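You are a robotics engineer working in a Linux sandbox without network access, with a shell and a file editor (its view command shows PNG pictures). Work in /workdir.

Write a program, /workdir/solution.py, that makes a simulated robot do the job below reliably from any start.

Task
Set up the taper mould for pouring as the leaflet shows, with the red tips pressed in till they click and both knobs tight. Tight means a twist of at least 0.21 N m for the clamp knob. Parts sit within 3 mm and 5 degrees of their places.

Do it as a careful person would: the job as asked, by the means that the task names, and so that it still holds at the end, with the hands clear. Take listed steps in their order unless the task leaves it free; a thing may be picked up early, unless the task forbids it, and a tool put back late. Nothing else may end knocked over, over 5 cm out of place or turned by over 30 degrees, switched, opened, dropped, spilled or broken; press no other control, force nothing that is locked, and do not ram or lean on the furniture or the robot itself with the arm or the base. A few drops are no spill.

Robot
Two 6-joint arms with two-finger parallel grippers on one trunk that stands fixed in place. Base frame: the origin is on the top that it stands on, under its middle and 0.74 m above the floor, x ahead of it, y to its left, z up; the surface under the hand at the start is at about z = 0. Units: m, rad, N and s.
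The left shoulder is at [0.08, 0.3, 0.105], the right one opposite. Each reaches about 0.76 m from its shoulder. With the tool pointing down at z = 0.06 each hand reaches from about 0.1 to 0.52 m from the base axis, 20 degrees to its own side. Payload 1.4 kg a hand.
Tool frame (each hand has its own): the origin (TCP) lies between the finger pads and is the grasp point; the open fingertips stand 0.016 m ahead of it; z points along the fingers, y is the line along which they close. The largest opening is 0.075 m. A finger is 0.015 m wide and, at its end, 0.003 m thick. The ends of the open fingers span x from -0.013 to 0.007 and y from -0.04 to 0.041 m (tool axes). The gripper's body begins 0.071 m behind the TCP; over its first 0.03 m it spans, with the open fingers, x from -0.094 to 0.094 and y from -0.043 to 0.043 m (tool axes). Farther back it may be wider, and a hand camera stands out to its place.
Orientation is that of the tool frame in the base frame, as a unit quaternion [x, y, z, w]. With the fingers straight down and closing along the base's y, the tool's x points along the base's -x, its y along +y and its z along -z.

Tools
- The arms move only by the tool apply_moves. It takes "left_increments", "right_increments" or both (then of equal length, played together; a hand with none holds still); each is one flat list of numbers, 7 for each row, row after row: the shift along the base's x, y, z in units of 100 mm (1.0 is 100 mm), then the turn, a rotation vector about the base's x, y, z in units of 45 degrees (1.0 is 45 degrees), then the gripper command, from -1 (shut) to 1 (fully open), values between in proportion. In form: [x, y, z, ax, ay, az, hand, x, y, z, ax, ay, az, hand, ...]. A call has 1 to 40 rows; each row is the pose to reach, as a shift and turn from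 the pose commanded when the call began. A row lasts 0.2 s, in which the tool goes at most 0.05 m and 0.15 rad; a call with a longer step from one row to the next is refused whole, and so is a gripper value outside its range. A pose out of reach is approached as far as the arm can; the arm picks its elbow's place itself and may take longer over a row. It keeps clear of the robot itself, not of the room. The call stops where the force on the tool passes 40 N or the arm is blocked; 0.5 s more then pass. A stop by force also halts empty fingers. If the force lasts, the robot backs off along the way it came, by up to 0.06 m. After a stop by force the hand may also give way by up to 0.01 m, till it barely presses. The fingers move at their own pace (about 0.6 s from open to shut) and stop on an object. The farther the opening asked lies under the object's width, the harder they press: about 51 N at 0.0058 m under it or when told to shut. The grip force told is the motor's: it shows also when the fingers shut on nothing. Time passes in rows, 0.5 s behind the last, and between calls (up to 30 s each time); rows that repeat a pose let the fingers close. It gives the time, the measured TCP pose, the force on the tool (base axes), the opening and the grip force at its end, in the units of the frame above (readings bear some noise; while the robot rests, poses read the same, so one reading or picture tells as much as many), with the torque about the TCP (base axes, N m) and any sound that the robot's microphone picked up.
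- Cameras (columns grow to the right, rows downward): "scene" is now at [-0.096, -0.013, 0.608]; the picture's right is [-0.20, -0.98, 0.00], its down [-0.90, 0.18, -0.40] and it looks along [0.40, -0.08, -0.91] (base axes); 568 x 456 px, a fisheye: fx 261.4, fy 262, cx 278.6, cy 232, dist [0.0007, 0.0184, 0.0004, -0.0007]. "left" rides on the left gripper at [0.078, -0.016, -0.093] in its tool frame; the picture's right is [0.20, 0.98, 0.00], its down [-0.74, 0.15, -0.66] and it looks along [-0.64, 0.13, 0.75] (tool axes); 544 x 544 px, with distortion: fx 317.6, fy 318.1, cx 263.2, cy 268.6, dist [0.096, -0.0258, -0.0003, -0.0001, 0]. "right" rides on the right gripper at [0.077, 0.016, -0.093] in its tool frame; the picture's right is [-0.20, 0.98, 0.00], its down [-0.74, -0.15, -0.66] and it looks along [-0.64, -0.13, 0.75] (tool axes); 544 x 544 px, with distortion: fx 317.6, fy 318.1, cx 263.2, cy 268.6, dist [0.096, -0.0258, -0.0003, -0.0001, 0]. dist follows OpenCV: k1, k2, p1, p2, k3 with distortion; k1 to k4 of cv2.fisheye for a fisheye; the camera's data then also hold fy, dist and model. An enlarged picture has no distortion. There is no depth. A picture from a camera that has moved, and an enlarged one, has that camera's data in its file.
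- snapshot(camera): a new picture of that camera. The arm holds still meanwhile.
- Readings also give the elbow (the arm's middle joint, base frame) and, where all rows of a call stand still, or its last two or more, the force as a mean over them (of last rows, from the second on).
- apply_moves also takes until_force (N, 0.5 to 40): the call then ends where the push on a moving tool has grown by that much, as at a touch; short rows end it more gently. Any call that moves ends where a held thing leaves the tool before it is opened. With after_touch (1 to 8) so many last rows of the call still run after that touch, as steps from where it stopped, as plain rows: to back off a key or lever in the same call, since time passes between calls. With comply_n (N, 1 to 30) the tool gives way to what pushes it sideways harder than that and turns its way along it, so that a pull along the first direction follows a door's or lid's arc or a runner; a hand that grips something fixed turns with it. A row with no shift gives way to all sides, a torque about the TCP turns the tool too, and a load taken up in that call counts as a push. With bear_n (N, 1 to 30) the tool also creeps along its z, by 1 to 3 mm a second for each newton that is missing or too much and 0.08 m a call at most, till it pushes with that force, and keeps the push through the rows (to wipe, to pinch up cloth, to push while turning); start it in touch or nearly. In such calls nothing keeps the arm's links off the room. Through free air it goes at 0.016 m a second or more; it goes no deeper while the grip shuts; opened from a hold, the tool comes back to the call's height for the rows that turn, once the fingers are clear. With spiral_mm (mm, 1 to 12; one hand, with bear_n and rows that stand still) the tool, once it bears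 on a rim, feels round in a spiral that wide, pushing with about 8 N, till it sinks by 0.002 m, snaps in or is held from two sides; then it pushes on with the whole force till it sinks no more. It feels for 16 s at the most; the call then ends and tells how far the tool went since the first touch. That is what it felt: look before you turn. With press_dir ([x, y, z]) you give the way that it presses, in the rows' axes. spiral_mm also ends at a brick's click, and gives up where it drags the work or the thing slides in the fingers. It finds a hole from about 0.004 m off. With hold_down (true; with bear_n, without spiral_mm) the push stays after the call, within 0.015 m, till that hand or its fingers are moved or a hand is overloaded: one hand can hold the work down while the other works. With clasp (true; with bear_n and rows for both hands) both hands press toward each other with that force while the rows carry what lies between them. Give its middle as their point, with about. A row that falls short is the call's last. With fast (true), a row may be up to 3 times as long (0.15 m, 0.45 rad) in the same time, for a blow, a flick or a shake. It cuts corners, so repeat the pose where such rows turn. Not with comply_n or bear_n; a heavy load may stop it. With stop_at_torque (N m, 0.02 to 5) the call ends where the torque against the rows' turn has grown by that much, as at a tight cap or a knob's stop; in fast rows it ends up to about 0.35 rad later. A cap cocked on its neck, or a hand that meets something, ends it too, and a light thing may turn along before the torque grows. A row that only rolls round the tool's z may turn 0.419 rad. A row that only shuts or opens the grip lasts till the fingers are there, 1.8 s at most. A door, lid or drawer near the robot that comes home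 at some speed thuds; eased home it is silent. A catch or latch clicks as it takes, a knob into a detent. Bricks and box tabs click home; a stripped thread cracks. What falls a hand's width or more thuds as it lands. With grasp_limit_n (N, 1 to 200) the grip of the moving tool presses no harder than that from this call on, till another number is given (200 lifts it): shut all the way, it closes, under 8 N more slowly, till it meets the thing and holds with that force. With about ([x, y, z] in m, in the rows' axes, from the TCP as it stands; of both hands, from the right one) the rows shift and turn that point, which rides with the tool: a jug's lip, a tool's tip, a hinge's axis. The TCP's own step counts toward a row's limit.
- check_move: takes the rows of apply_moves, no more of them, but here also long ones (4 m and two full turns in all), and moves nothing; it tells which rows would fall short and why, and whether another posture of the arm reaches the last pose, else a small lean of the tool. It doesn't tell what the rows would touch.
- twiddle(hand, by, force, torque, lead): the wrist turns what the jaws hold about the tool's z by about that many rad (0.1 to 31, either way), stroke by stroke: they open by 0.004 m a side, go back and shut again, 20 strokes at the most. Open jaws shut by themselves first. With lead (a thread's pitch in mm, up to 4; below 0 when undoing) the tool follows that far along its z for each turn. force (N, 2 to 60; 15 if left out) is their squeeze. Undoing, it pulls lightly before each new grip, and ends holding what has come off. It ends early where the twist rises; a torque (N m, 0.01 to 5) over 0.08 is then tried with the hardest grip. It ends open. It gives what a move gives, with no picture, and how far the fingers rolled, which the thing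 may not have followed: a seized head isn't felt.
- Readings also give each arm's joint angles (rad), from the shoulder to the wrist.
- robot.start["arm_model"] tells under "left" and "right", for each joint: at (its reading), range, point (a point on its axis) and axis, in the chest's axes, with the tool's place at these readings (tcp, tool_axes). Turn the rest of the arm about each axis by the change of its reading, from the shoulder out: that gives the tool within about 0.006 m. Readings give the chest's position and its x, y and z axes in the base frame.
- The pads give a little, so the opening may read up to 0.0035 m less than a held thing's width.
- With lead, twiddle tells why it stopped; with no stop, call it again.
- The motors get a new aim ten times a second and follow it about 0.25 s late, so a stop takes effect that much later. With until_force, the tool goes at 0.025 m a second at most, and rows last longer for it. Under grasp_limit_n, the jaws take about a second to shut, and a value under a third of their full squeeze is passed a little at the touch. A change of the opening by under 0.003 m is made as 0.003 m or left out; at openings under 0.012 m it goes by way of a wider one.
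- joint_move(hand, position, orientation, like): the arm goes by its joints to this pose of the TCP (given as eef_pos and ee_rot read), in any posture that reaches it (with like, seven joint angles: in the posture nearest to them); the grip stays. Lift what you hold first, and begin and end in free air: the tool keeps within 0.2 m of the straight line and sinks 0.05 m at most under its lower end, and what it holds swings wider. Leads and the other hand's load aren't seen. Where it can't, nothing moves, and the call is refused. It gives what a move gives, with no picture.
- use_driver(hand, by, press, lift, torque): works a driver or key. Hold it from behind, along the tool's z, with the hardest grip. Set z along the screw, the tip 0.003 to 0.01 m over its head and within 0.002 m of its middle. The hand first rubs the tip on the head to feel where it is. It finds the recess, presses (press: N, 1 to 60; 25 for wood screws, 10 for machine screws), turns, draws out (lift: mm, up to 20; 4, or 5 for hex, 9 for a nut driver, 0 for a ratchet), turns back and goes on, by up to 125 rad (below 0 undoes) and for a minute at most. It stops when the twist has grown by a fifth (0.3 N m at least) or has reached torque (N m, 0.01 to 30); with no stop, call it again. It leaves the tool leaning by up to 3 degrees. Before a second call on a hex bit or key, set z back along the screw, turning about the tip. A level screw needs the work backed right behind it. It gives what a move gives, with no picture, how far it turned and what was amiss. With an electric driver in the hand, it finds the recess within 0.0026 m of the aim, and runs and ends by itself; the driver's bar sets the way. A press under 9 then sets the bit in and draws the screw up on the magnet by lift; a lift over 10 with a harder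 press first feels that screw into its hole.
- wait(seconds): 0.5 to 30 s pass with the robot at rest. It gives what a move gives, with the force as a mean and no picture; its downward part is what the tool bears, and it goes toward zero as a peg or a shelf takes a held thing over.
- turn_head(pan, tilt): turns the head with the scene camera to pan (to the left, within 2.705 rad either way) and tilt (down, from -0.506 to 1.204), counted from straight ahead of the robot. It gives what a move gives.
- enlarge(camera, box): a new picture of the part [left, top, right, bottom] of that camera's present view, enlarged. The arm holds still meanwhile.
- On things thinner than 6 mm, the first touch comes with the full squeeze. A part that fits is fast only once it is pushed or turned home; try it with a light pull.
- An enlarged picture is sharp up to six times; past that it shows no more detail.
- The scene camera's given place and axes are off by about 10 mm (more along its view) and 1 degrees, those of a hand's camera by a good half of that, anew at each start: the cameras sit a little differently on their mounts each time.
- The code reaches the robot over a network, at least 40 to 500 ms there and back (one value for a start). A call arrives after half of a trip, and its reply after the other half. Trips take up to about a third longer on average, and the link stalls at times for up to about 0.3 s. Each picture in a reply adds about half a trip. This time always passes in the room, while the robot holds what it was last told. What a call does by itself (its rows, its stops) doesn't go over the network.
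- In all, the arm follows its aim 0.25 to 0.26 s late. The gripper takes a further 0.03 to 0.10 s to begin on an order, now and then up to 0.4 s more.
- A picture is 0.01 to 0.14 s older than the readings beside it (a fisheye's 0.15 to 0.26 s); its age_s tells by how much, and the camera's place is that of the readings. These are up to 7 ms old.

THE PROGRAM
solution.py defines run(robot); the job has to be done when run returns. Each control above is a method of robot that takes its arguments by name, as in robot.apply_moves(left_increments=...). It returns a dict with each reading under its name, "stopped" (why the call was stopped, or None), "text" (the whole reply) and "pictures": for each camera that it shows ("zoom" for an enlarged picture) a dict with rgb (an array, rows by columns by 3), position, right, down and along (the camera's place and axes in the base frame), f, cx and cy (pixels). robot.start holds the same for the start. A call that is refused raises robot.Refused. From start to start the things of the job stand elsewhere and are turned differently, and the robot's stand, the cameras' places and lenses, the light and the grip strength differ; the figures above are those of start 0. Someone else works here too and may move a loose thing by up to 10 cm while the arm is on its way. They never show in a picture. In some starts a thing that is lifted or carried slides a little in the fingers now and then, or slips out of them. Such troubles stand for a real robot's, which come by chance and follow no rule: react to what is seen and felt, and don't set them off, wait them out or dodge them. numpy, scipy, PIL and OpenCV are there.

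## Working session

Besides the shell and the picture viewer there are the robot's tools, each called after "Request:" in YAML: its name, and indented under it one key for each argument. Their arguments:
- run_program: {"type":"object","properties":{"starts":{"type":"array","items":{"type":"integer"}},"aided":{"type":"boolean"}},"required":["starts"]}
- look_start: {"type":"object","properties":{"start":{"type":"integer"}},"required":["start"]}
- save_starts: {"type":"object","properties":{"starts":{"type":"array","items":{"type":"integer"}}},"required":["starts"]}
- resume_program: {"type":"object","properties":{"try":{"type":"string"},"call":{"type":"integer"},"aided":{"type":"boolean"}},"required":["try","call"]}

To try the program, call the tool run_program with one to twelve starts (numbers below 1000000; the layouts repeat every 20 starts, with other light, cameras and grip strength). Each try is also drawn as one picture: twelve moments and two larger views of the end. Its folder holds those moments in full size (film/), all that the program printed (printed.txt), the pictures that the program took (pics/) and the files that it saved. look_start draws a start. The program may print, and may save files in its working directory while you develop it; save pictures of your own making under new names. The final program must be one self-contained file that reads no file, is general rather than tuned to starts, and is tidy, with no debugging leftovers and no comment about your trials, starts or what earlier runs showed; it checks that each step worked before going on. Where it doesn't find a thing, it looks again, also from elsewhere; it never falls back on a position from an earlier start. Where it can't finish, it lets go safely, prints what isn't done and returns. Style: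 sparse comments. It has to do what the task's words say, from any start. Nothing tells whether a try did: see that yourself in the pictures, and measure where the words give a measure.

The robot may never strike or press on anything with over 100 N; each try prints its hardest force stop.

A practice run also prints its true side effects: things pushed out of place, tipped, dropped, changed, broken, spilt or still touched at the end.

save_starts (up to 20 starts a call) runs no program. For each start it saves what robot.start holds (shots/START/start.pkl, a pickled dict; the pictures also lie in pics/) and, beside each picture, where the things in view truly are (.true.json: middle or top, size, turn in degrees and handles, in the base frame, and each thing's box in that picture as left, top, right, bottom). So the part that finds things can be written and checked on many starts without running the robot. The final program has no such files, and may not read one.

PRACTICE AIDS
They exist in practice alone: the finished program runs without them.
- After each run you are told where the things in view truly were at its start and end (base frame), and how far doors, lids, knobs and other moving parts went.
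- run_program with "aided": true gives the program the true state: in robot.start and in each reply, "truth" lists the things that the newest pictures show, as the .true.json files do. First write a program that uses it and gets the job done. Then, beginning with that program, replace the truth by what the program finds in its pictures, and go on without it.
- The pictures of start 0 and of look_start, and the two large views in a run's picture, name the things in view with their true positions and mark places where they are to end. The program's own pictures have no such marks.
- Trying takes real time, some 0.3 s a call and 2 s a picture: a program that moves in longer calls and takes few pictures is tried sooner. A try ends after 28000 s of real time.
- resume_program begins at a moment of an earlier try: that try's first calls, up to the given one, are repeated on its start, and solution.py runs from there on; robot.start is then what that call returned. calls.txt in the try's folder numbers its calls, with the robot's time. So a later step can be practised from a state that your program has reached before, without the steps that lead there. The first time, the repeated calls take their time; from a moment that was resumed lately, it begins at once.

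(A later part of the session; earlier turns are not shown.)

```bash
cd /workdir/runs/038_start84; awk -F'[][ ]' '$2>=1240' notes.txt | grep -v -E 'travel|at grip|lower|felt|see#.*(base|bridge|block)' | sed -E 's/ Mz [-0-9.]+//; s/ gap [0-9.]+//' | cut -c1-150 | head -75
```

```text
[1240 2088s]   see#796 right pin n=18 shown=0.23 share=0.67 chi=5 [ 0.1 -0.1 -3.7] [ 0.9 -0.6  0. ]
[1240 2088s] released [-0.3  3.   0.4] [ 1.  -0.2  0.4] F [0.5, 0.9, -1.3]  true [0.286, 0.016, 0.089] [0.012, 0.166] 0
[1240 2088s] SEATED pin 
[1240 2088s] ==== PLAN pin right cost 6.0 lean 54 -0.08
[1242 2093s]   see#799 right pin n=57 shown=0.74 share=0.65 chi=3 [-0.4  1.3 -1. ] [ 0.2 -0.  -0.1]
[1242 2093s]   see#800 right pin n=57 shown=0.74 share=0.64 chi=0 [ 0.  0. -0.] [-0. -0. -0.]
[1242 2093s]   see#801 right pin n=57 shown=0.74 share=0.65 chi=0 [1.  1.5 0.5] [-0.2  0.2  0. ]
[1242 2093s]     pin [ 370.1 -348.2   85. ] yaw 105.0 tilt 0.4 sd [0.5 0.5 0.2] true [ 377. -338.   85.] -73.0 1
[1244 2096s]   see#802 right pin n=58 shown=0.76 share=0.89 chi=2 [-0.1 -0.3  0.6] [-0.1  0.1  0. ]
[1246 2098s]   see#803 right pin n=58 shown=0.76 share=0.85 chi=1 [ 0.1 -0.   0.1] [-0.  0.  0.]
[1247 2101s] shut 12.9 42.9
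[1249 2104s]   see#804 right pin n=47 shown=0.62 share=0.92 chi=1 [ 0.5  2.5 -0. ] [ 0.2  0.1 -0. ]
[1249 2104s] in hand [-0.29  0.13  3.19] [-0.51  0.02 -0.03] true [0.376, -0.338, 0.136] [0.059, 0.213] 1
[1252 2110s]   see#807 right pin n=48 shown=0.63 share=0.79 chi=0 [0.  0.1 0.1] [ 0.  0. -0.]
[1253 2110s]   see#809 right pin n=48 shown=0.63 share=0.78 chi=0 [0.  0.1 0. ] [-0.  0. -0.]
[1254 2110s]   see#812 scene pin n=46 shown=0.60 share=0.85 chi=6 [2.2 2.8 0.2] [ 0.5 -0.3 -0. ]
[1254 2110s] hover [  0.3   6.8 140.5] [1.6 0.1 0.2] F [0.7, 1.2, 0.0]  true [0.29, -0.028, 0.231] [0.154, 0.308] 2
[1255 2114s]   land [ -4.4   5.2 132.5] [1.1 1.4 0.3] F [0.7, -0.2, 3.2]  true [0.292, -0.026, 0.223] [0.146, 0.301] 2
[1263 2131s]   see#815 right pin n=48 shown=0.63 share=0.70 chi=1 [ 0.2 -1.2  0. ] [-0.4 -0.1 -0. ]
[1264 2131s]   see#817 right pin n=48 shown=0.63 share=0.67 chi=1 [-0.  -0.2 -0. ] [-0. -0.  0.]
[1265 2131s]   see#820 scene pin n=40 shown=0.52 share=0.78 chi=1 [ 1.2  1.5 -0. ] [ 0.4 -0.3 -0. ]
[1265 2131s] down [-10.9   6.7 111.8] [1.  3.2 0.1] F [-0.9, -0.5, -0.9]  true [0.296, -0.025, 0.202] [0.125, 0.28] 3
[1267 2136s]   see#823 right pin n=46 shown=0.61 share=0.74 chi=0 [ 0. -0.  0.] [-0. -0.  0.]
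[1268 2136s]   see#825 right pin n=46 shown=0.61 share=0.75 chi=0 [-0. -0.  0.] [ 0. -0.  0.]
[1269 2136s]   see#828 scene pin n=46 shown=0.60 share=0.89 chi=1 [0.3 0.4 0.1] [ 0.1 -0.  -0. ]
[1269 2136s] hover [ -3.2   8.5 143.8] [ 1.5  0.8 -0.2] F [1.7, 0.4, 2.0]  true [0.292, -0.029, 0.234] [0.157, 0.312] 2
[1270 2140s]   land [ -6.6   6.7 127.7] [1.3 1.1 0.1] F [1.7, 0.2, 1.2]  true [0.294, -0.025, 0.219] [0.141, 0.296] 2
[1279 2159s]   see#831 right pin n=47 shown=0.62 share=0.80 chi=0 [0.  0.2 0.3] [-0. -0.  0.]
[1280 2159s]   see#833 right pin n=47 shown=0.62 share=0.79 chi=1 [-0.   0.  -0.1] [-0.  0. -0.]
[1281 2159s]   see#836 scene pin n=40 shown=0.52 share=0.90 chi=11 [ 3.6  4.7 -0.1] [ 1.7 -1.3 -0. ]
[1281 2159s] down [ -8.6   9.6 111.6] [2.8 1.7 0.6] F [-1.5, -1.0, -1.8]  true [0.296, -0.026, 0.202] [0.125, 0.28] 4
[1283 2164s]   see#839 right pin n=47 shown=0.61 share=0.89 chi=1 [0.  0.  0.1] [-0.  0. -0.]
[1284 2164s]   see#841 right pin n=46 shown=0.60 share=0.83 chi=1 [0.  0.  0.1] [-0. -0.  0.]
[1285 2164s]   see#844 scene pin n=46 shown=0.60 share=0.85 chi=2 [ 0.1  0.2 -0. ] [ 0.2 -0.1  0. ]
[1285 2164s] hover [ -2.7   5.8 141.9] [1.5 0.6 0.2] F [1.1, 0.5, 0.7]  true [0.291, -0.026, 0.233] [0.155, 0.31] 2
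[1286 2168s]   land [ -5.    5.3 129.6] [1.3 1.1 0.3] F [3.4, 1.5, 3.1]  true [0.293, -0.026, 0.22] [0.143, 0.298] 2
[1295 2186s]   see#847 right pin n=47 shown=0.61 share=0.94 chi=4 [-0.4  1.8  0.4] [0.7 0.2 0. ]
[1296 2186s]   see#849 right pin n=47 shown=0.61 share=0.94 chi=2 [-0.2 -0.1  0.1] [ 0.   0.1 -0. ]
[1297 2186s]   see#852 scene pin n=40 shown=0.52 share=0.75 chi=5 [1.5 1.9 0.1] [ 0.7 -0.6 -0. ]
[1297 2186s] down [-10.8  10.  112.1] [2.7 2.9 0.7] F [-0.1, -0.2, -0.4]  true [0.296, -0.026, 0.202] [0.125, 0.28] 4
[1299 2192s]   see#855 right pin n=47 shown=0.61 share=0.96 chi=1 [-0. -0. -0.] [ 0.  0. -0.]
[1300 2192s]   see#857 right pin n=47 shown=0.61 share=0.96 chi=1 [-0. -0.  0.] [ 0.  0. -0.]
[1301 2192s]   see#860 scene pin n=46 shown=0.60 share=0.87 chi=2 [0.3 0.4 0. ] [ 0.2 -0.1 -0. ]
[1301 2192s] hover [ -2.7   8.1 142. ] [ 1.8  0.7 -0.2] F [1.0, 1.2, 2.0]  true [0.291, -0.028, 0.232] [0.155, 0.309] 2
[1302 2196s]   land [ -5.8   7.8 129.4] [ 1.5  1.2 -0.2] F [1.4, 0.9, 0.8]  true [0.294, -0.027, 0.22] [0.142, 0.297] 2
[1311 2214s]   see#863 right pin n=47 shown=0.61 share=0.81 chi=2 [-0.1  1.4 -0.5] [0.5 0.  0. ]
[1312 2214s]   see#865 right pin n=47 shown=0.61 share=0.78 chi=0 [ 0.1  0.  -0.1] [ 0. -0. -0.]
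[1313 2214s]   see#868 scene pin n=40 shown=0.52 share=0.90 chi=14 [4.  5.2 0.2] [ 1.9 -1.5 -0. ]
[1313 2214s] down [ -8.7  10.  111.5] [3.3 1.4 0.6] F [-0.5, -0.2, 0.1]  true [0.296, -0.025, 0.202] [0.125, 0.28] 4
[1332 2264s] !!!! TROUBLE there is no place for the pin
[1340 2275s]   see#872 right pin n=48 shown=0.63 share=0.40 chi=1 [0.  0.  0.1] [ 0.  0. -0.]
[1340 2275s]   see#873 right pin n=45 shown=0.59 share=0.69 chi=4 [-3.4  3.3  4. ] [ 1.   1.2 -0. ]
[1341 2275s]   see#875 right pin n=45 shown=0.59 share=0.75 chi=1 [ 0.2  0.4 -0. ] [ 0.1 -0.1 -0. ]
[1342 2275s]   see#878 scene pin n=46 shown=0.60 share=0.07 chi=5 [ 3.7  4.6 -0.2] [ 1.5 -1.2 -0. ]
[1342 2275s]   see#879 scene pin n=46 shown=0.60 share=0.30 chi=40 [10.2 21.1 -0.3] [ 6.6 -3.2 -0. ]
[1342 2275s]   see#880 scene pin n=48 shown=0.62 share=0.92 chi=6 [18.4 32.4  0.1] [11.2 -6.4  0.3]
[1342 2275s] hover [ 15.4  36.4 144.6] [12.8 -5.8  0.9] F [-0.4, 1.3, -0.3]  true [0.282, -0.044, 0.235] [0.158, 0.312] 15
[1343 2278s]   land [ -3.2   2.  130.2] [0.5 0.5 0.3] F [0.6, 0.9, 3.5]  true [0.287, -0.026, 0.223] [0.146, 0.301] 3
[1357 2298s] down [-3.4  0.7 -2.2] [0.4 1.1 0.7] F [0.4, -1.4, 2.8]  true [0.287, -0.025, 0.09] [0.012, 0.167] 1
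[1359 2302s]   see#885 right pin n=18 shown=0.23 share=0.94 chi=2 [ 1.1 -0.6  1.7] [ 0.4 -0.9  0. ]
[1359 2302s] released [-2.4  0.2 -0.6] [0.8 0.1 0.7] F [-0.6, 1.7, -1.8]  true [0.288, -0.024, 0.089] [0.012, 0.166] 0
[1359 2302s] SEATED pin 
[1362 2306s]   see#887 scene pin n=25 shown=0.32 share=0.92 chi=1 [-0.  -0.1  0.2] [0.2 0.  0. ]
[1362 2306s] INSPECT pin True [-0.   -0.1   0.23] True true [0.288, -0.024, 0.089] [0.012, 0.166] 0
[1363 2306s]   see#888 scene pin n=19 shown=0.25 share=0.95 chi=1 [ 0.  -0.  -0.1] [-0.   0.1  0. ]
[1363 2306s] INSPECT pin True [ 0.03 -0.02 -0.09] True true [0.286, 0.016, 0.089] [0.012, 0.166] 0
[1364 2306s]   see#889 scene pin n=20 shown=0.26 share=0.90 chi=1 [ 0.  -0.  -0.1] [-0.   0.1  0. ]
[1364 2306s] INSPECT pin True [ 0.03 -0.03 -0.08] True true [0.285, 0.056, 0.089] [0.012, 0.166] 0
[1365 2306s]   see#890 scene pin n=19 shown=0.25 share=1.00 chi=2 [ 0.1 -0.  -0.1] [-0.   0.1  0. ]
[1365 2306s] INSPECT pin True [ 0.05 -0.05 -0.09] True true [0.284, 0.096, 0.089] [0.012, 0.166] 0
[1366 2306s]   see#891 scene pin n=20 shown=0.26 share=1.00 chi=1 [ 0.  -0.  -0.2] [0.  0.1 0. ]
[1366 2306s] INSPECT pin True [ 0.03 -0.01 -0.2 ] True true [0.282, 0.136, 0.09] [0.013, 0.167] 0
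[1367 2306s]     base [289.7  47.5  68.9] yaw -90.2 tilt 0.1 sd [0.3 0.2 0.1] true [284.  55.  68.] -88.0 0
[1367 2306s]     tube rack [401.9 362.3   5.1] yaw 93.6 tilt 0.0 sd [0.4 0.4 0.1]
[1367 2306s]     pin block [ 346.5 -260.9   26.1] yaw 105.0 tilt 0.2 sd [0.4 0.4 0.1]
```

```bash
cd /workdir && ls src dev && wc src/* && cat src/4_arm.py
```

```text
dev:
__pycache__
_sol.py
a7.py
base005.pkl
build.py
calls.py
carve.py
e1.py
e2.py
e3.py
ed.py
fake.py
hooks.py
hull-1.npy
hull1.npy
inject.py
l1.txt
l2.txt
layouts.pkl
m_base.py
m_base2.py
m_fing.py
m_k.py
m_k2.py
m_k3.py
m_kin.py
m_kin2.py
m_kin3.py
m_knob.py
m_knob2.py
m_parts.py
m_ramp.py
m_self.py
m_self2.py
meas.py
mk_layouts.py
p1.txt
pins.py
probe.py
rec.py
replay.py
res.py
s1.txt
simple.py
slides.py
slips.py
t1.py
t_20.py
t_30.py
t_a.py
t_b.py
t_balls.py
t_balls2.py
t_c.py
t_c2.py
t_cam.py
t_cam2.py
t_cam3.py
t_f.py
t_f2.py
t_f3.py
t_f4.py
t_find.py
t_i.py
t_k.py
t_l.py
t_lag.py
t_m.py
t_p.py
t_p2.py
t_pin2.py
t_pl.py
t_s.py
tr.py
truth.py
views.py
x.py
y.py

src:
1_geo.py
2_parts.py
3_vision.py
4_arm.py
5_room.py
6_find.py
7_job.py
   218   1309   8266 src/1_geo.py
   236   1727  11797 src/2_parts.py
   279   1641  12646 src/3_vision.py
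   180   1115   8923 src/4_arm.py
   309   2136  17429 src/5_room.py
   258   1751  14320 src/6_find.py
   716   4282  35307 src/7_job.py
  2196  13961 108688 total


# ---------------------------------------------------------------- the arms

STIFFNESS = np.array([80, 80, 80, 10, 10, 10.0])
FRICTION = np.array([0.3, 0.45, 0.5, 0.33, 0.42, 0.4]) * DEG
PLAY = np.array([0.14, 0.02, 0.01, 0.03, 0.055, 0.06]) * DEG
# How a joint's true angle differs from its reading: always, by torque, by angle, and from place to place.
ERRORS = np.array([[0] * 6, [0, 0.02, 0, 0.45, 0.3, 0], [0] * 6, [0] * 6]) * DEG
ERROR_SIZES = np.array([[1.4, 1.1, 1.1, 2.2, 1.7, 1.8], [0, 0.03, 0.04, 0.45, 0.5, 0.1],
                        [0.1, 0.1, 0.1, 0.4, 0.2, 0.1], [0.07, 0.07, 0.07, 0.12, 0.14, 0.1]]) * DEG
USUAL = np.array([0, 0, 1.8, 1, 1.57, 0])


class Trouble(Exception):
    """A step that did not work."""


def between(A, B, shift, turn=0.1):
    """Evenly spaced poses after A, up to B."""
    d, w = B[:3, 3] - A[:3, 3], rotvec(B[:3, :3] @ A[:3, :3].T)
    n = int(max(length(d) / shift, length(w) / turn)) + 1
    return [pose(A[:3, 3] + d * k / n, rot(w * k / n) @ A[:3, :3]) for k in range(1, n + 1)]


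class Arm(Linkage):
    """One arm as it truly is. Postures are true joint angles; its orders allow for errors, friction and load."""

    def __init__(self, robot, belief, hand):
        super().__init__(hand)
        self.robot, self.belief, self.hand, self.ideal, self.errors = robot, belief, hand, Linkage(hand), ERRORS.copy()
        self.slots = belief.add(self, np.r_[ERROR_SIZES.ravel(), 0.35 * DEG, 0.6 * DEG, 1.3 * MM])
        self.nudge(np.r_[np.zeros(25), -0.6 * DEG, -1.4 * MM])
        self.lag = np.stack([np.zeros(6), FRICTION], 1)
        self.lag_doubt = np.tile(np.diag([0.2 * DEG, 0.12 * DEG]) ** 2, (6, 1, 1))
        self.way, self.q, self.opening, self.told = np.zeros(6), None, WIDEST, WIDEST
        self.held, self.thrust, self.calibrated = None, 0.0, False
        self.read(robot.start)
        self.sent = self.tcp
        self.camera = Camera(belief, hand, robot.start["pictures"][hand], self)

    def read(self, reply):
        self.reply, self.gap = reply, reply[self.hand + "_finger_gap"]
        self.tcp = pose(reply[self.hand + "_eef_pos"], Rotation.from_quat(reply[self.hand + "_ee_rot"]).as_matrix())
        q = np.array(reply[self.hand + "_joint angles"])[[0, 1, 3, 4, 5, 6]]
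        finer = self.ideal.ik(self.tcp)
        if finer is not None and np.abs(finer - q).max() < DEG:
            q = (q + 2 * finer) / 3
        keep = 1.0 if self.q is None else math.exp(-np.abs(q - self.q).max() / 0.6)
        self.errors[3] *= keep
        self.belief.fade(self.slots[18:24], keep, np.diag((1 - keep ** 2) * ERROR_SIZES[3] ** 2 + (0.03 * DEG) ** 2))
        self.q, self.causes = q, self.causes_at(q)

    def nudge(self, dx):
        """The joints' errors, then the tilt of the mount and the length of the upper arm."""
        self.errors += dx[:24].reshape(4, 6)
        self.mount[:3, :3] = rot(np.r_[dx[24:26], 0]) @ self.mount[:3, :3]
        self.upper += dx[26]
        self.low, self.high = LOW + self.errors[0] + 0.01, HIGH + self.errors[0] - 0.01

    def burden(self, q, thrust=0.0):
        """Joint torques from the held part's weight and from what it is pressed on."""
        weight, point = (self.held.kind.weight, self.held.T[:3, 3]) if self.held else (0, PAD)
        return self.leverage(q, point) * (thrust - weight)

    def causes_at(self, q):
        return np.array([np.ones(6), self.own_weight(q) + self.burden(q), q - USUAL, np.ones(6)])

    def error(self, causes):
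        return (self.errors * causes).sum(0) - PLAY * self.way

    def posture(self):
        return self.q + self.error(self.causes)

    def world(self):
        return self.fk(self.posture())

    def motion(self):
        _, points, axes = self.chain(self.posture())
        joints, tilts = np.c_[np.cross(points, axes), axes].T, adjoint(pose(points[0]))[:, 3:5]
        J = np.zeros((6, len(self.belief.P)))
        J[:, self.slots] = np.c_[np.tile(joints, 4) * self.causes.ravel(), tilts, np.r_[unit(points[2] - points[1]), 0, 0, 0]]
        return J

    def hull(self):
        return self.balls(self.posture(), self.gap)

    def holds(self):
        return self.held is not None and self.gap > self.held.kind.width - 8 * MM

    def play(self, A):
        """Doubt about the held part, given in the tool's axes at the pads."""
        return adjoint(inv(self.held.T) @ pose(PAD)) @ A

    def slips(self):
        """How the held part may have slid: most likely straight down, else in any way between the pads."""
        sag = doubt(1.2, 1.2, 7, 1, 1 + 3 * self.held.kind.long, 1)
        return adjoint(pose(at(inv(self.held.T), PAD))) @ sag, self.play(doubt(5, 1, 5, 1, 6, 1))

    def twist(self):
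        return self.reply[self.hand + "_moment"][2]

    def rows(self, poses, opening):
        rows = [np.r_[10 * (T[:3, 3] - self.sent[:3, 3]), rotvec(T[:3, :3] @ self.sent[:3, :3].T) * 4 / math.pi,
                      2 * opening / WIDEST - 1] for T in poses]
        return {self.hand + "_increments": np.ravel(rows).tolist()}

    def send(self, poses, **options):
        """Plays the poses as rows, once the fingers have their new opening; tells whether they all ran."""
        poses, self.told = [self.sent] * (self.opening != self.told) + poses, self.opening
        poses = [T for A, B in zip([self.sent] + poses, poses) for T in between(A, B, 0.049, 0.147)]
        while poses:
            batch = list(itertools.takewhile(lambda T: apart(T, self.sent)[1] < 2.9, poses[:40]))
            self.read(self.robot.apply_moves(**self.rows(batch, self.opening), **options))
            self.sent, poses = batch[-1], poses[len(batch):]
            if self.reply["stopped"] or "out of reach" in self.reply["text"]:
                note("STOPPED", self.hand, sounds(self.reply))  # dev
                self.settle()
                return False
        return True

    def settle(self):
        """Makes the pose that the arm has reached its commanded one."""
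        self.sent, self.way, self.thrust = self.tcp, np.zeros(6), 0.0
        if not self.reply["stopped"]:
            place = [self.reply[self.hand + name] for name in ("_eef_pos", "_ee_rot")]
            self.read(self.robot.joint_move(hand=self.hand, position=list(place[0]), orientation=list(place[1])))

    def follow(self, postures, thrust=None, **options):
        """Goes through the postures, a row for each. In contact it presses down with thrust; else it learns its lag."""
        orders, before, last = [], self.q, self.posture()
        for q in postures:
            self.thrust += np.clip((thrust or 0) - self.thrust, -8, 8)
            self.way, sag = np.clip(self.way + (q - last) / (0.12 * DEG), -1, 1), self.burden(q, self.thrust) / STIFFNESS
            order = q - self.error(self.causes_at(q - self.errors[0])) - sag + self.lag[:, 0] + self.way * self.lag[:, 1]
            orders.append(np.clip(order, LOW + 0.002, HIGH - 0.002))
            last = q
        if not self.send(list(self.ideal.fk(np.array(orders))), **options):
            return False
        if thrust is None:
            self.learn_lag(orders[-1] - self.q + sag, np.abs(self.q - before))
        return True

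    def learn_lag(self, lag, moved):
        far = min(moved.max() / 0.5, 1)
        self.lag[:, 0] *= 1 - 0.4 * far
        self.lag_doubt += np.diag([(0.03 + 0.12 * far) * DEG, 0.01 * DEG]) ** 2
        for j in np.flatnonzero((moved > 0.2 * DEG) & (np.abs(self.way) > 0.9)):
            h, P = np.array([1, self.way[j]]), self.lag_doubt[j]
            gain = P @ h / (h @ P @ h + (0.15 * DEG) ** 2)
            self.lag[j] += gain * np.clip(lag[j] - h @ self.lag[j], -DEG, DEG)
            self.lag_doubt[j] -= np.outer(gain, h @ P)

    def reach(self, T):
        q = self.ik(T)
        if q is None:
            raise Trouble("a pose is out of reach")
        return q

    def line(self, *goals, pace=0.012, thrust=None):
        """Straight moves of the tool through the poses."""
        poses = [T for A, B in zip((self.world(),) + goals, goals) for T in between(A, B, pace)]
        return self.follow([self.reach(T) for T in poses + poses[-1:] * (2 if thrust else 0)], thrust)

    def let_go(self, opening, distance):
        """Opens the hand and draws it straight back, as far as the arm can."""
        postures = (self.ik(T, 0.01) for T in between(self.world(), backed(self.world(), distance), 0.006))
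        self.opening = min(opening, WIDEST)
        self.follow([self.posture(), *itertools.takewhile(lambda q: q is not None, postures)])

    def grip(self, force):
        self.opening = self.told = 0.0
        return self.send([self.sent] * 2, grasp_limit_n=force)

    def relax(self):
        self.way = np.zeros(6)
        return self.follow([self.posture()] * (1 + int(self.thrust / 8)), 0)

    def heard(self, *sounds):
        return any(sound in line for line in self.reply["text"].splitlines() if "heard" in line for sound in sounds)
```

```bash
cd /workdir && cat src/5_room.py
```

```text
# ---------------------------------------------------------------- the room: what is where, and ways through it

CLEAR = 0.025
FLOOR = linalg.block_diag(spread(0.12, 0.08), 1e-4) ** 2
STILL, NUDGED, LEANING = spread(0, 0), spread(4, 2, 0.1, 0.1), spread(3, 0.1, 0.1, 2)
# share: how many of the edges in view are found; evidence: those found less those missed; accept takes the fit in.
Fit = collections.namedtuple("Fit", "share evidence shown surprise accept")


class Room:
    def __init__(self, robot):
        self.robot, self.rng, self.belief = robot, np.random.default_rng(0), Belief()
        self.arms = [Arm(robot, self.belief, hand) for hand in SIDE]
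        self.scene = Camera(self.belief, "scene", robot.start["pictures"]["scene"])
        self.head = camera_pose(robot.start["pictures"]["scene"])
        self.stand, self.walls, self.barred = robot_shape(), Shape(), {arm: [] for arm in self.arms}
        self.shoulders = Shape().drum(60, 0, 160, 88, -300).drum(60, 0, 160, 88, 300).drum(0, 0, 120, 75)
        self.parts = {kind: [Body(self.belief, kind) for _ in range(kind.count)] for kind in KINDS}
        self.base = self.parts[BASE][0]
        for holder, (kind, pitch, lean) in HOLDERS.items():
            for k, body in enumerate(self.parts[kind]):
                body.put(flat((k - 2) * pitch, 0, kind.stand), spread(0.3, 0.1, 0.1, lean), self.parts[holder][0])

    def bodies(self):
        return [body for group in self.parts.values() for body in group if body.found()]

    def family(self, body):
        return [body] + [kin for child in self.bodies() if child.parent is body for kin in self.family(child)]

    def other(self, arm):
        return self.arms[1 - self.arms.index(arm)]

    # -------- looking

    def turn_head(self, pan, tilt):
        self.robot.turn_head(pan=pan, tilt=tilt)
        head = camera_pose(self.robot.snapshot(camera="scene")["pictures"]["scene"])
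        self.scene.T, self.head = head @ inv(self.head) @ self.scene.T, head
        self.scene.loosen(spread(3, 0.4))

    def look(self, camera, points, border=12):
        box = camera.box(np.reshape(points, (-1, 3)), border)
        return View(self.robot.enlarge(camera=camera.name, box=box)["pictures"]["zoom"], camera)

    def behind_arms(self, P, camera):
        eye, hidden = camera.world()[:3, 3], np.zeros(len(P), bool)
        rays, far = unit(P - eye), length(P - eye)
        for arm in self.arms:
            centres = arm.hull() - eye
            radii = RADII + (1 * MM if camera is arm.camera else 4 * MM if arm.calibrated else 12 * MM)
            centres, radii = (a[length(centres) > radii + 0.025] for a in (centres, radii))
            along = rays @ centres.T
            hidden |= (((centres ** 2).sum(1) - along ** 2 < radii ** 2) & (along > 0) & (along < far[:, None])).any(1)
        return hidden

    def visible(self, view, body, x):
        """The edges of a body and what it carries that the view shows, were the body moved by x."""
        T, camera, family = body.world(), view.camera.world(), self.family(body)
        eye = at(inv(T @ step(x)), camera[:3, 3])
        places, edges = [inv(T) @ kin.world() for kin in family], []
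        for kin, place in zip(family, places):
            own = kin.kind.shape.outline(at(inv(place), eye))
            own["point"] = at(place, own["point"])
            own["along"], own["inward"] = own["along"] @ place[:3, :3].T, own["inward"] @ place[:3, :3].T
            for other, its in zip(family, places):
                if other is not kin:
                    own = own[other.kind.shape.distance(at(inv(its), own["point"])) > 1.5 * MM]
            edges.append(own)
        edges = np.concatenate(edges)
        for kin, place in zip(family, places):
            edges = edges[~kin.kind.shape.hides(at(inv(place), edges["point"]), at(inv(place), eye), -0.6 * MM)]
        whole, P = len(edges), at(T @ step(x), edges["point"])
        seen = view.inside(view.pixel(at(inv(camera), P))) & ~self.behind_arms(P, view.camera)
        for other in self.bodies():
            if other not in family:
                back = inv(other.world())
                seen[seen] = ~other.kind.shape.hides(at(back, P[seen]), at(back, camera[:3, 3]), 0.5 * MM)
        return edges[seen], seen.sum() / max(whole, 1)

    def match(self, view, body, moved=STILL):
        """Fits a body that may have moved by about that much to a view. None where it is hidden."""
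        camera, lens = view.camera, np.eye(len(self.belief.P))[view.camera.slots[6]]
        M, H = inv(camera.world()) @ body.world(), np.vstack([body.against(camera), lens])
        loose = linalg.block_diag(body.own(moved) @ body.own(moved).T, 0)
        C = H @ self.belief.P @ H.T + FLOOR + loose
        edges, shown = self.visible(view, body, np.zeros(6))
        if len(edges) < 14 or shown < 0.12:
            return None
        fits = [view.track(M, x, C, edges, (5, 3, 2)) for x in view.guesses(M, C, edges, self.rng)]
        x = max(fits, key=lambda fit: fit[1] - 0.004 * fit[0] @ np.linalg.solve(C, fit[0]))[0]
        edges, shown = self.visible(view, body, x)
        if len(edges) < 14 or shown < 0.12:
            return None
        x, share, A, z = view.track(M, x, C, edges, (3, 2, 2))
        R = np.eye(7) + A @ FLOOR @ A.T
        surprise = self.belief.surprise(A @ H, z, R + A @ loose @ A.T)
        trace(view, body, M, x, edges, shown, share, surprise, A, z)  # dev
        fitted, zoom, share = M @ step(x), camera.lens + x[6], share * (surprise < 45)

        def measure():
            off = np.r_[unstep(inv(fitted) @ inv(camera.world()) @ body.world()), camera.lens - zoom]
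            return A @ np.vstack([body.against(camera), lens]), z - A @ (x + off)

        def accept():
            body.loosen(moved)
            self.belief.update(measure, R)

        return Fit(share, (2 * share - 1) * edges["weight"].sum(), shown, surprise, accept)

    def check(self, camera, body, *moves, view=None, stricter=0.0):
        """Looks at a body and takes that in. False where it isn't there, None where it is hidden.

        Where it fits poorly as it is, it may have moved in one of these ways.
        """
        view = view or self.look(camera, [kin.corners() for kin in self.family(body)])
        best = self.match(view, body)
        if best is None:
            return None
        score = best.share
        for moved in moves:
            fit = self.match(view, body, moved) if best.share < 0.65 else None
            if fit and fit.share - 0.08 - 0.003 * fit.surprise > score:
                best, score = fit, fit.share - 0.08 - 0.003 * fit.surprise
        if body.kind is BLOCK and score < 0.85:  # its pins may lean, each in its own way
            return all(self.check(camera, pin, LEANING, view=view) is not False for pin in self.family(body)[1:])
        if score < body.kind.least + stricter:
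            return False
        best.accept()
        return True

    def suppose(self, view, body, T):
        """The fit of a body taken to be at about T, or one of no worth where that is not borne out."""
        kind, was, P = body.kind, (body.T, body.parent, body.known), self.belief.P.copy()
        A = spread(10, 10, 0.5, 2) if toppled(T) else spread(14, 2.5 if kind.long else 14 if kind.period else 0.1, 0.1, 0.1)
        body.put(T, A)
        fit = self.match(view, body)
        (body.T, body.parent, body.known), self.belief.P = was, P

        def accept():
            body.put(T, A)
            fit.accept()

        if not fit or fit.share < kind.least + (0.05 if toppled(T) else 0.1) or toppled(T) and fit.shown < 0.7:
            return Fit(0, 0, 0, 0, None)
        return fit._replace(evidence=fit.evidence * (0.85 if toppled(T) else 1), accept=accept)

    def calibrate(self, arm):
        """Looks at the base from several sides, or else at other long parts; that shows the errors of arm and camera."""
        arm.opening, targets, postures, worth = WIDEST, [], [], []
        self.park(self.other(arm))
        for body in self.parts[BASE] + self.parts[TROUGH] + self.parts[BRACE]:
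            height = max(kin.middle()[2] for kin in self.family(body)) - 0.03 * (body is self.base)
            for x in (-0.08, 0, 0.08) if body.known and body.parent is None else ():
                for q in self.viewpoints(arm, np.r_[at(body.T, (x, 0, 0))[:2], height], (0.22, 0.28)):
                    uv = arm.camera.pixel(body.corners(), arm.fk(q) @ arm.camera.T)
                    cut = np.maximum(np.abs(uv - arm.camera.c) / arm.camera.c - 0.9, 0).sum()
                    targets.append(body), postures.append(q), worth.append(0.8 * (body is self.base) - 0.15 * cut)
        if not targets:
            raise Trouble("the base can't be looked at")
        postures, novelty, fits = np.array(postures), np.full(len(targets), 9.0), 0
        score = worth - 0.045 * length(postures - arm.posture())
        for _ in range(10):
            q, body = postures[score.argmax()], targets[score.argmax()]
            note("  calibrating on", body.kind.name, novelty[score.argmax()], worth[score.argmax()])  # dev
            self.travel(arm, q)
            if self.check(self.scene, body, spread(1, 0.5, 0.1, 0.1)) is False:
                raise Trouble(f"the {body.kind.name} has moved")
            fits += bool(self.check(arm.camera, body))
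            novelty = np.minimum(novelty, length(postures - q))
            score = novelty + worth - 9 * (novelty < 0.3)
            if fits == 6:
                break
        if fits < 4:
            raise Trouble("the base is not seen")
        arm.calibrated = True
        note("calibrated", arm.hand, arm.errors[0] / DEG, arm.camera.T[:3, 3] / MM)  # dev
        state(self, [self.base])  # dev

    # -------- moving

    def clearance(self, arm, postures, gap, gripped=None):
        """For each posture and each ball of arm and load, how far it keeps from everything beyond its margin."""
        P, size = arm.balls(postures, gap), RADII + MARGINS + (0 if arm.calibrated else 12 * MM)
        links = np.arange(len(RADII) - len(LINKS), len(RADII))
        if arm.held and not gripped:
            T = arm.fk(postures) @ arm.held.T
            P = np.concatenate([P, arm.held.kind.skin @ T[:, :3, :3].transpose(0, 2, 1) + T[:, None, :3, 3]], 1)
            size = np.r_[size, np.zeros(len(arm.held.kind.skin))]
        d = P[..., 2].copy()
        solids = [(pose(), self.stand, links[:3]), (pose(), self.walls, [])]
        solids += [(b.world(), b.kind.shape, FINGERS if b is gripped else []) for b in self.bodies() if b is not arm.held]
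        for T, shape, exempt in solids:
            if shape.solids:
                low, high = shape.bounds()
                near = length(P - at(T, (low + high) / 2)) < length(high - low) / 2 + size + CLEAR
                near[:, exempt] = False
                d[near] = np.minimum(d[near], shape.distance(at(inv(T), P[near])))
        other = self.other(arm).hull()
        for k in [] if gripped else [*range(0, 9, 2), *range(len(HAND), len(RADII))]:
            if length(P[:, 0] - other[k]).min() < 0.35:
                d = np.minimum(d, length(P - other[k]) - RADII[k])
        hand = np.delete(np.arange(len(size)), links)
        for k in links[:8]:
            d[:, hand] = np.minimum(d[:, hand], length(P[:, hand] - P[:, k, None]) - RADII[k])
        return d - size

    def risk(self, arm, postures):
        """How likely the robot is to bar each posture; it keeps its hands well away from its shoulders and trunk."""
        P = arm.ideal.balls(postures - arm.errors[0], 0.045)[:, :-len(LINKS)]
        depth = RADII[:-len(LINKS)] - self.shoulders.distance(P.reshape(-1, 3)).reshape(P.shape[:2])
        barred = ((postures < arm.low) | (postures > arm.high)).any(1)
        for q in self.barred[arm]:
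            barred |= length(postures - q) < 0.12
        return np.where(barred, math.inf, ramp(depth.max(1), -0.025, 0.045) ** 1.5)

    def allows(self, arm, postures):
        """Asks the robot about the risky ones, a little nearer to its body, and remembers a no."""
        for q in postures[self.risk(arm, postures) > 0]:
            self.park(self.other(arm))
            T = arm.ideal.fk(q - arm.errors[0])
            nearest = min((centre for centre, _, _ in self.shoulders.solids), key=lambda centre: length(centre - T[:3, 3]))
            rows = arm.rows([shifted(T, 4 * MM * unit(nearest - T[:3, 3]))], 0.047)
            if "no clear posture" in self.robot.check_move(**rows)["text"]:
                note("barred", arm.hand, q, self.risk(arm, q[None]))  # dev
                self.barred[arm].append(q)
                return False
        return True

    def rate(self, arm, routes):
        """For each route of postures: its cost, closely spaced postures, and the rows needed up to each."""
        paths = []
        for route in routes:
            route = np.array(route)
            sweep = length(np.diff(arm.balls(route, 0.0), axis=0)).max(1)
            marks = np.r_[0, np.cumsum(sweep + 0.05 * length(np.diff(route, axis=0)) + 1e-6)]
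            s = np.linspace(0, 1, 8 + int(marks[-1] / 0.022))
            s = marks[-1] * (s - 0.1 * np.sin(2 * math.pi * s))
            paths.append(np.stack([np.interp(s, marks, angles) for angles in route.T], 1))
        room = self.clearance(arm, np.concatenate(paths), max(arm.gap, arm.opening)).min(1)
        rated = []
        for path, c in zip(paths, np.split(room, np.cumsum([len(p) for p in paths]))):
            T = arm.fk(path)
            shift = length(np.diff(T[:, :3, 3], axis=0))
            turn = length(np.diff(T[:, :3, :3], axis=0).reshape(-1, 9)) / math.sqrt(2)
            sweep, tight = np.maximum(shift, 0.15 * turn), np.minimum(c[1:], c[:-1])
            rows = np.max([shift / 0.043, turn / 0.128, sweep / (0.008 + 1.4 * np.maximum(tight, 0))], 0)
            hit = max(min(c[0], c[-1], 2 * MM) - c.min(), 0)
            cost = rows.sum() + 300 * sweep @ (1 - ramp(tight, 0, CLEAR)) ** 2 + 2e4 * hit
            rated.append((cost, hit, path, np.r_[0, np.cumsum(rows)]))
        return rated

    def travel(self, arm, goal):
        """Moves to a posture round whatever is in the way, the slower the closer it comes."""
        start = arm.posture()
        ups = [[arm.raised(q, h) if h else q for h in (0, 0.035, 0.08, 0.16)] for q in (start, goal)]
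        routes = [[start, a, (a + b) / 2, b, goal] for a in ups[0] for b in ups[1]]
        best = None
        for attempt in range(10):
            for route, rating in zip(routes, self.rate(arm, routes)):
                if best is None or rating[0] < best[0][0]:
                    best = rating, route
            (cost, hit, path, rows), route = best
            if hit == 0 and (cost < rows[-1] + 14 or attempt > 2):
                break
            noise = self.rng.normal(size=(20, 3, 6)) * self.rng.choice([0.05, 0.15, 0.4], (20, 1, 1))
            noise[:, 1, 1] -= np.abs(noise[:, 1, 0])
            routes = [[start, *np.clip(route[1:4] + n * [[0.4], [1], [0.4]], arm.low + 0.05, arm.high - 0.05), goal]
                      for n in noise]
        note("travel", arm.hand, "tries", attempt, "cost %.0f rows %.0f hit %.1f" % (cost, rows[-1], hit / MM))  # dev
        if hit > 2 * MM:
            raise Trouble("there is no free way")
        ticks = np.linspace(0, rows[-1], int(rows[-1]) + 2)
        ticks = np.r_[ticks[1:-1], ticks[-1] - 0.3 * ticks[1], ticks[-1]]
        if not arm.follow(np.stack([np.interp(ticks, rows, angles) for angles in path.T], 1)):
            raise Trouble("the arm was stopped")
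        if np.greater(apart(arm.world(), arm.fk(goal)), (0.025, 6 * DEG)).any():
            arm.settle()
            raise Trouble("the arm was held up")

    def park(self, arm, swing=0.0):
        goal = np.r_[swing, PARK[1:]]
        if np.abs(arm.posture() - goal).max() > 0.1:
            self.travel(arm, goal)

    def free_spots(self, body, tilt=0.0):
        """Poses on the bare table with room round them, the nearest to the robot's middle first."""
        kind, spots = body.kind, []
        solids = [(b.world(), b.kind.shape) for b in self.bodies() if b is not body] + [(pose(), self.stand), (pose(), self.walls)]
        yaws = np.arange(12 if tilt else 6 if kind.long else 1) * math.pi / 6
        for x, y, yaw in itertools.product(np.arange(0.12, 0.46, 0.04), np.arange(-0.32, 0.33, 0.04), yaws):
            spot = kind.resting(x, y, yaw, tilt)
            P = at(spot, kind.skin)
            if P[:, 0].min() > 0.04 and all(shape.distance(at(inv(T), P)).min() > 0.022 for T, shape in solids):
                spots.append(spot)
        return sorted(spots, key=lambda T: length(T[:2, 3] - [0.25, 0]))

    def viewpoints(self, arm, target, distances):
        """Postures in free air from which the hand's camera looks at a point."""
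        postures = []
        for heading, lean, far in itertools.product(np.arange(24) * math.pi / 12, (-0.55, -0.3, 0, 0.25, 0.5), distances):
            camera = aim((0, 0, 0), heading, lean) @ arm.camera.T
            q = arm.ik(backed(pose(target, camera[:3, :3]), far) @ inv(arm.camera.T), 0.12)
            postures += [] if q is None else [q]
        postures = np.reshape(postures, (-1, 6))
        if not len(postures):
            return postures
        return postures[(self.clearance(arm, postures, WIDEST).min(1) > 0.015) & (self.risk(arm, postures) == 0)]
```

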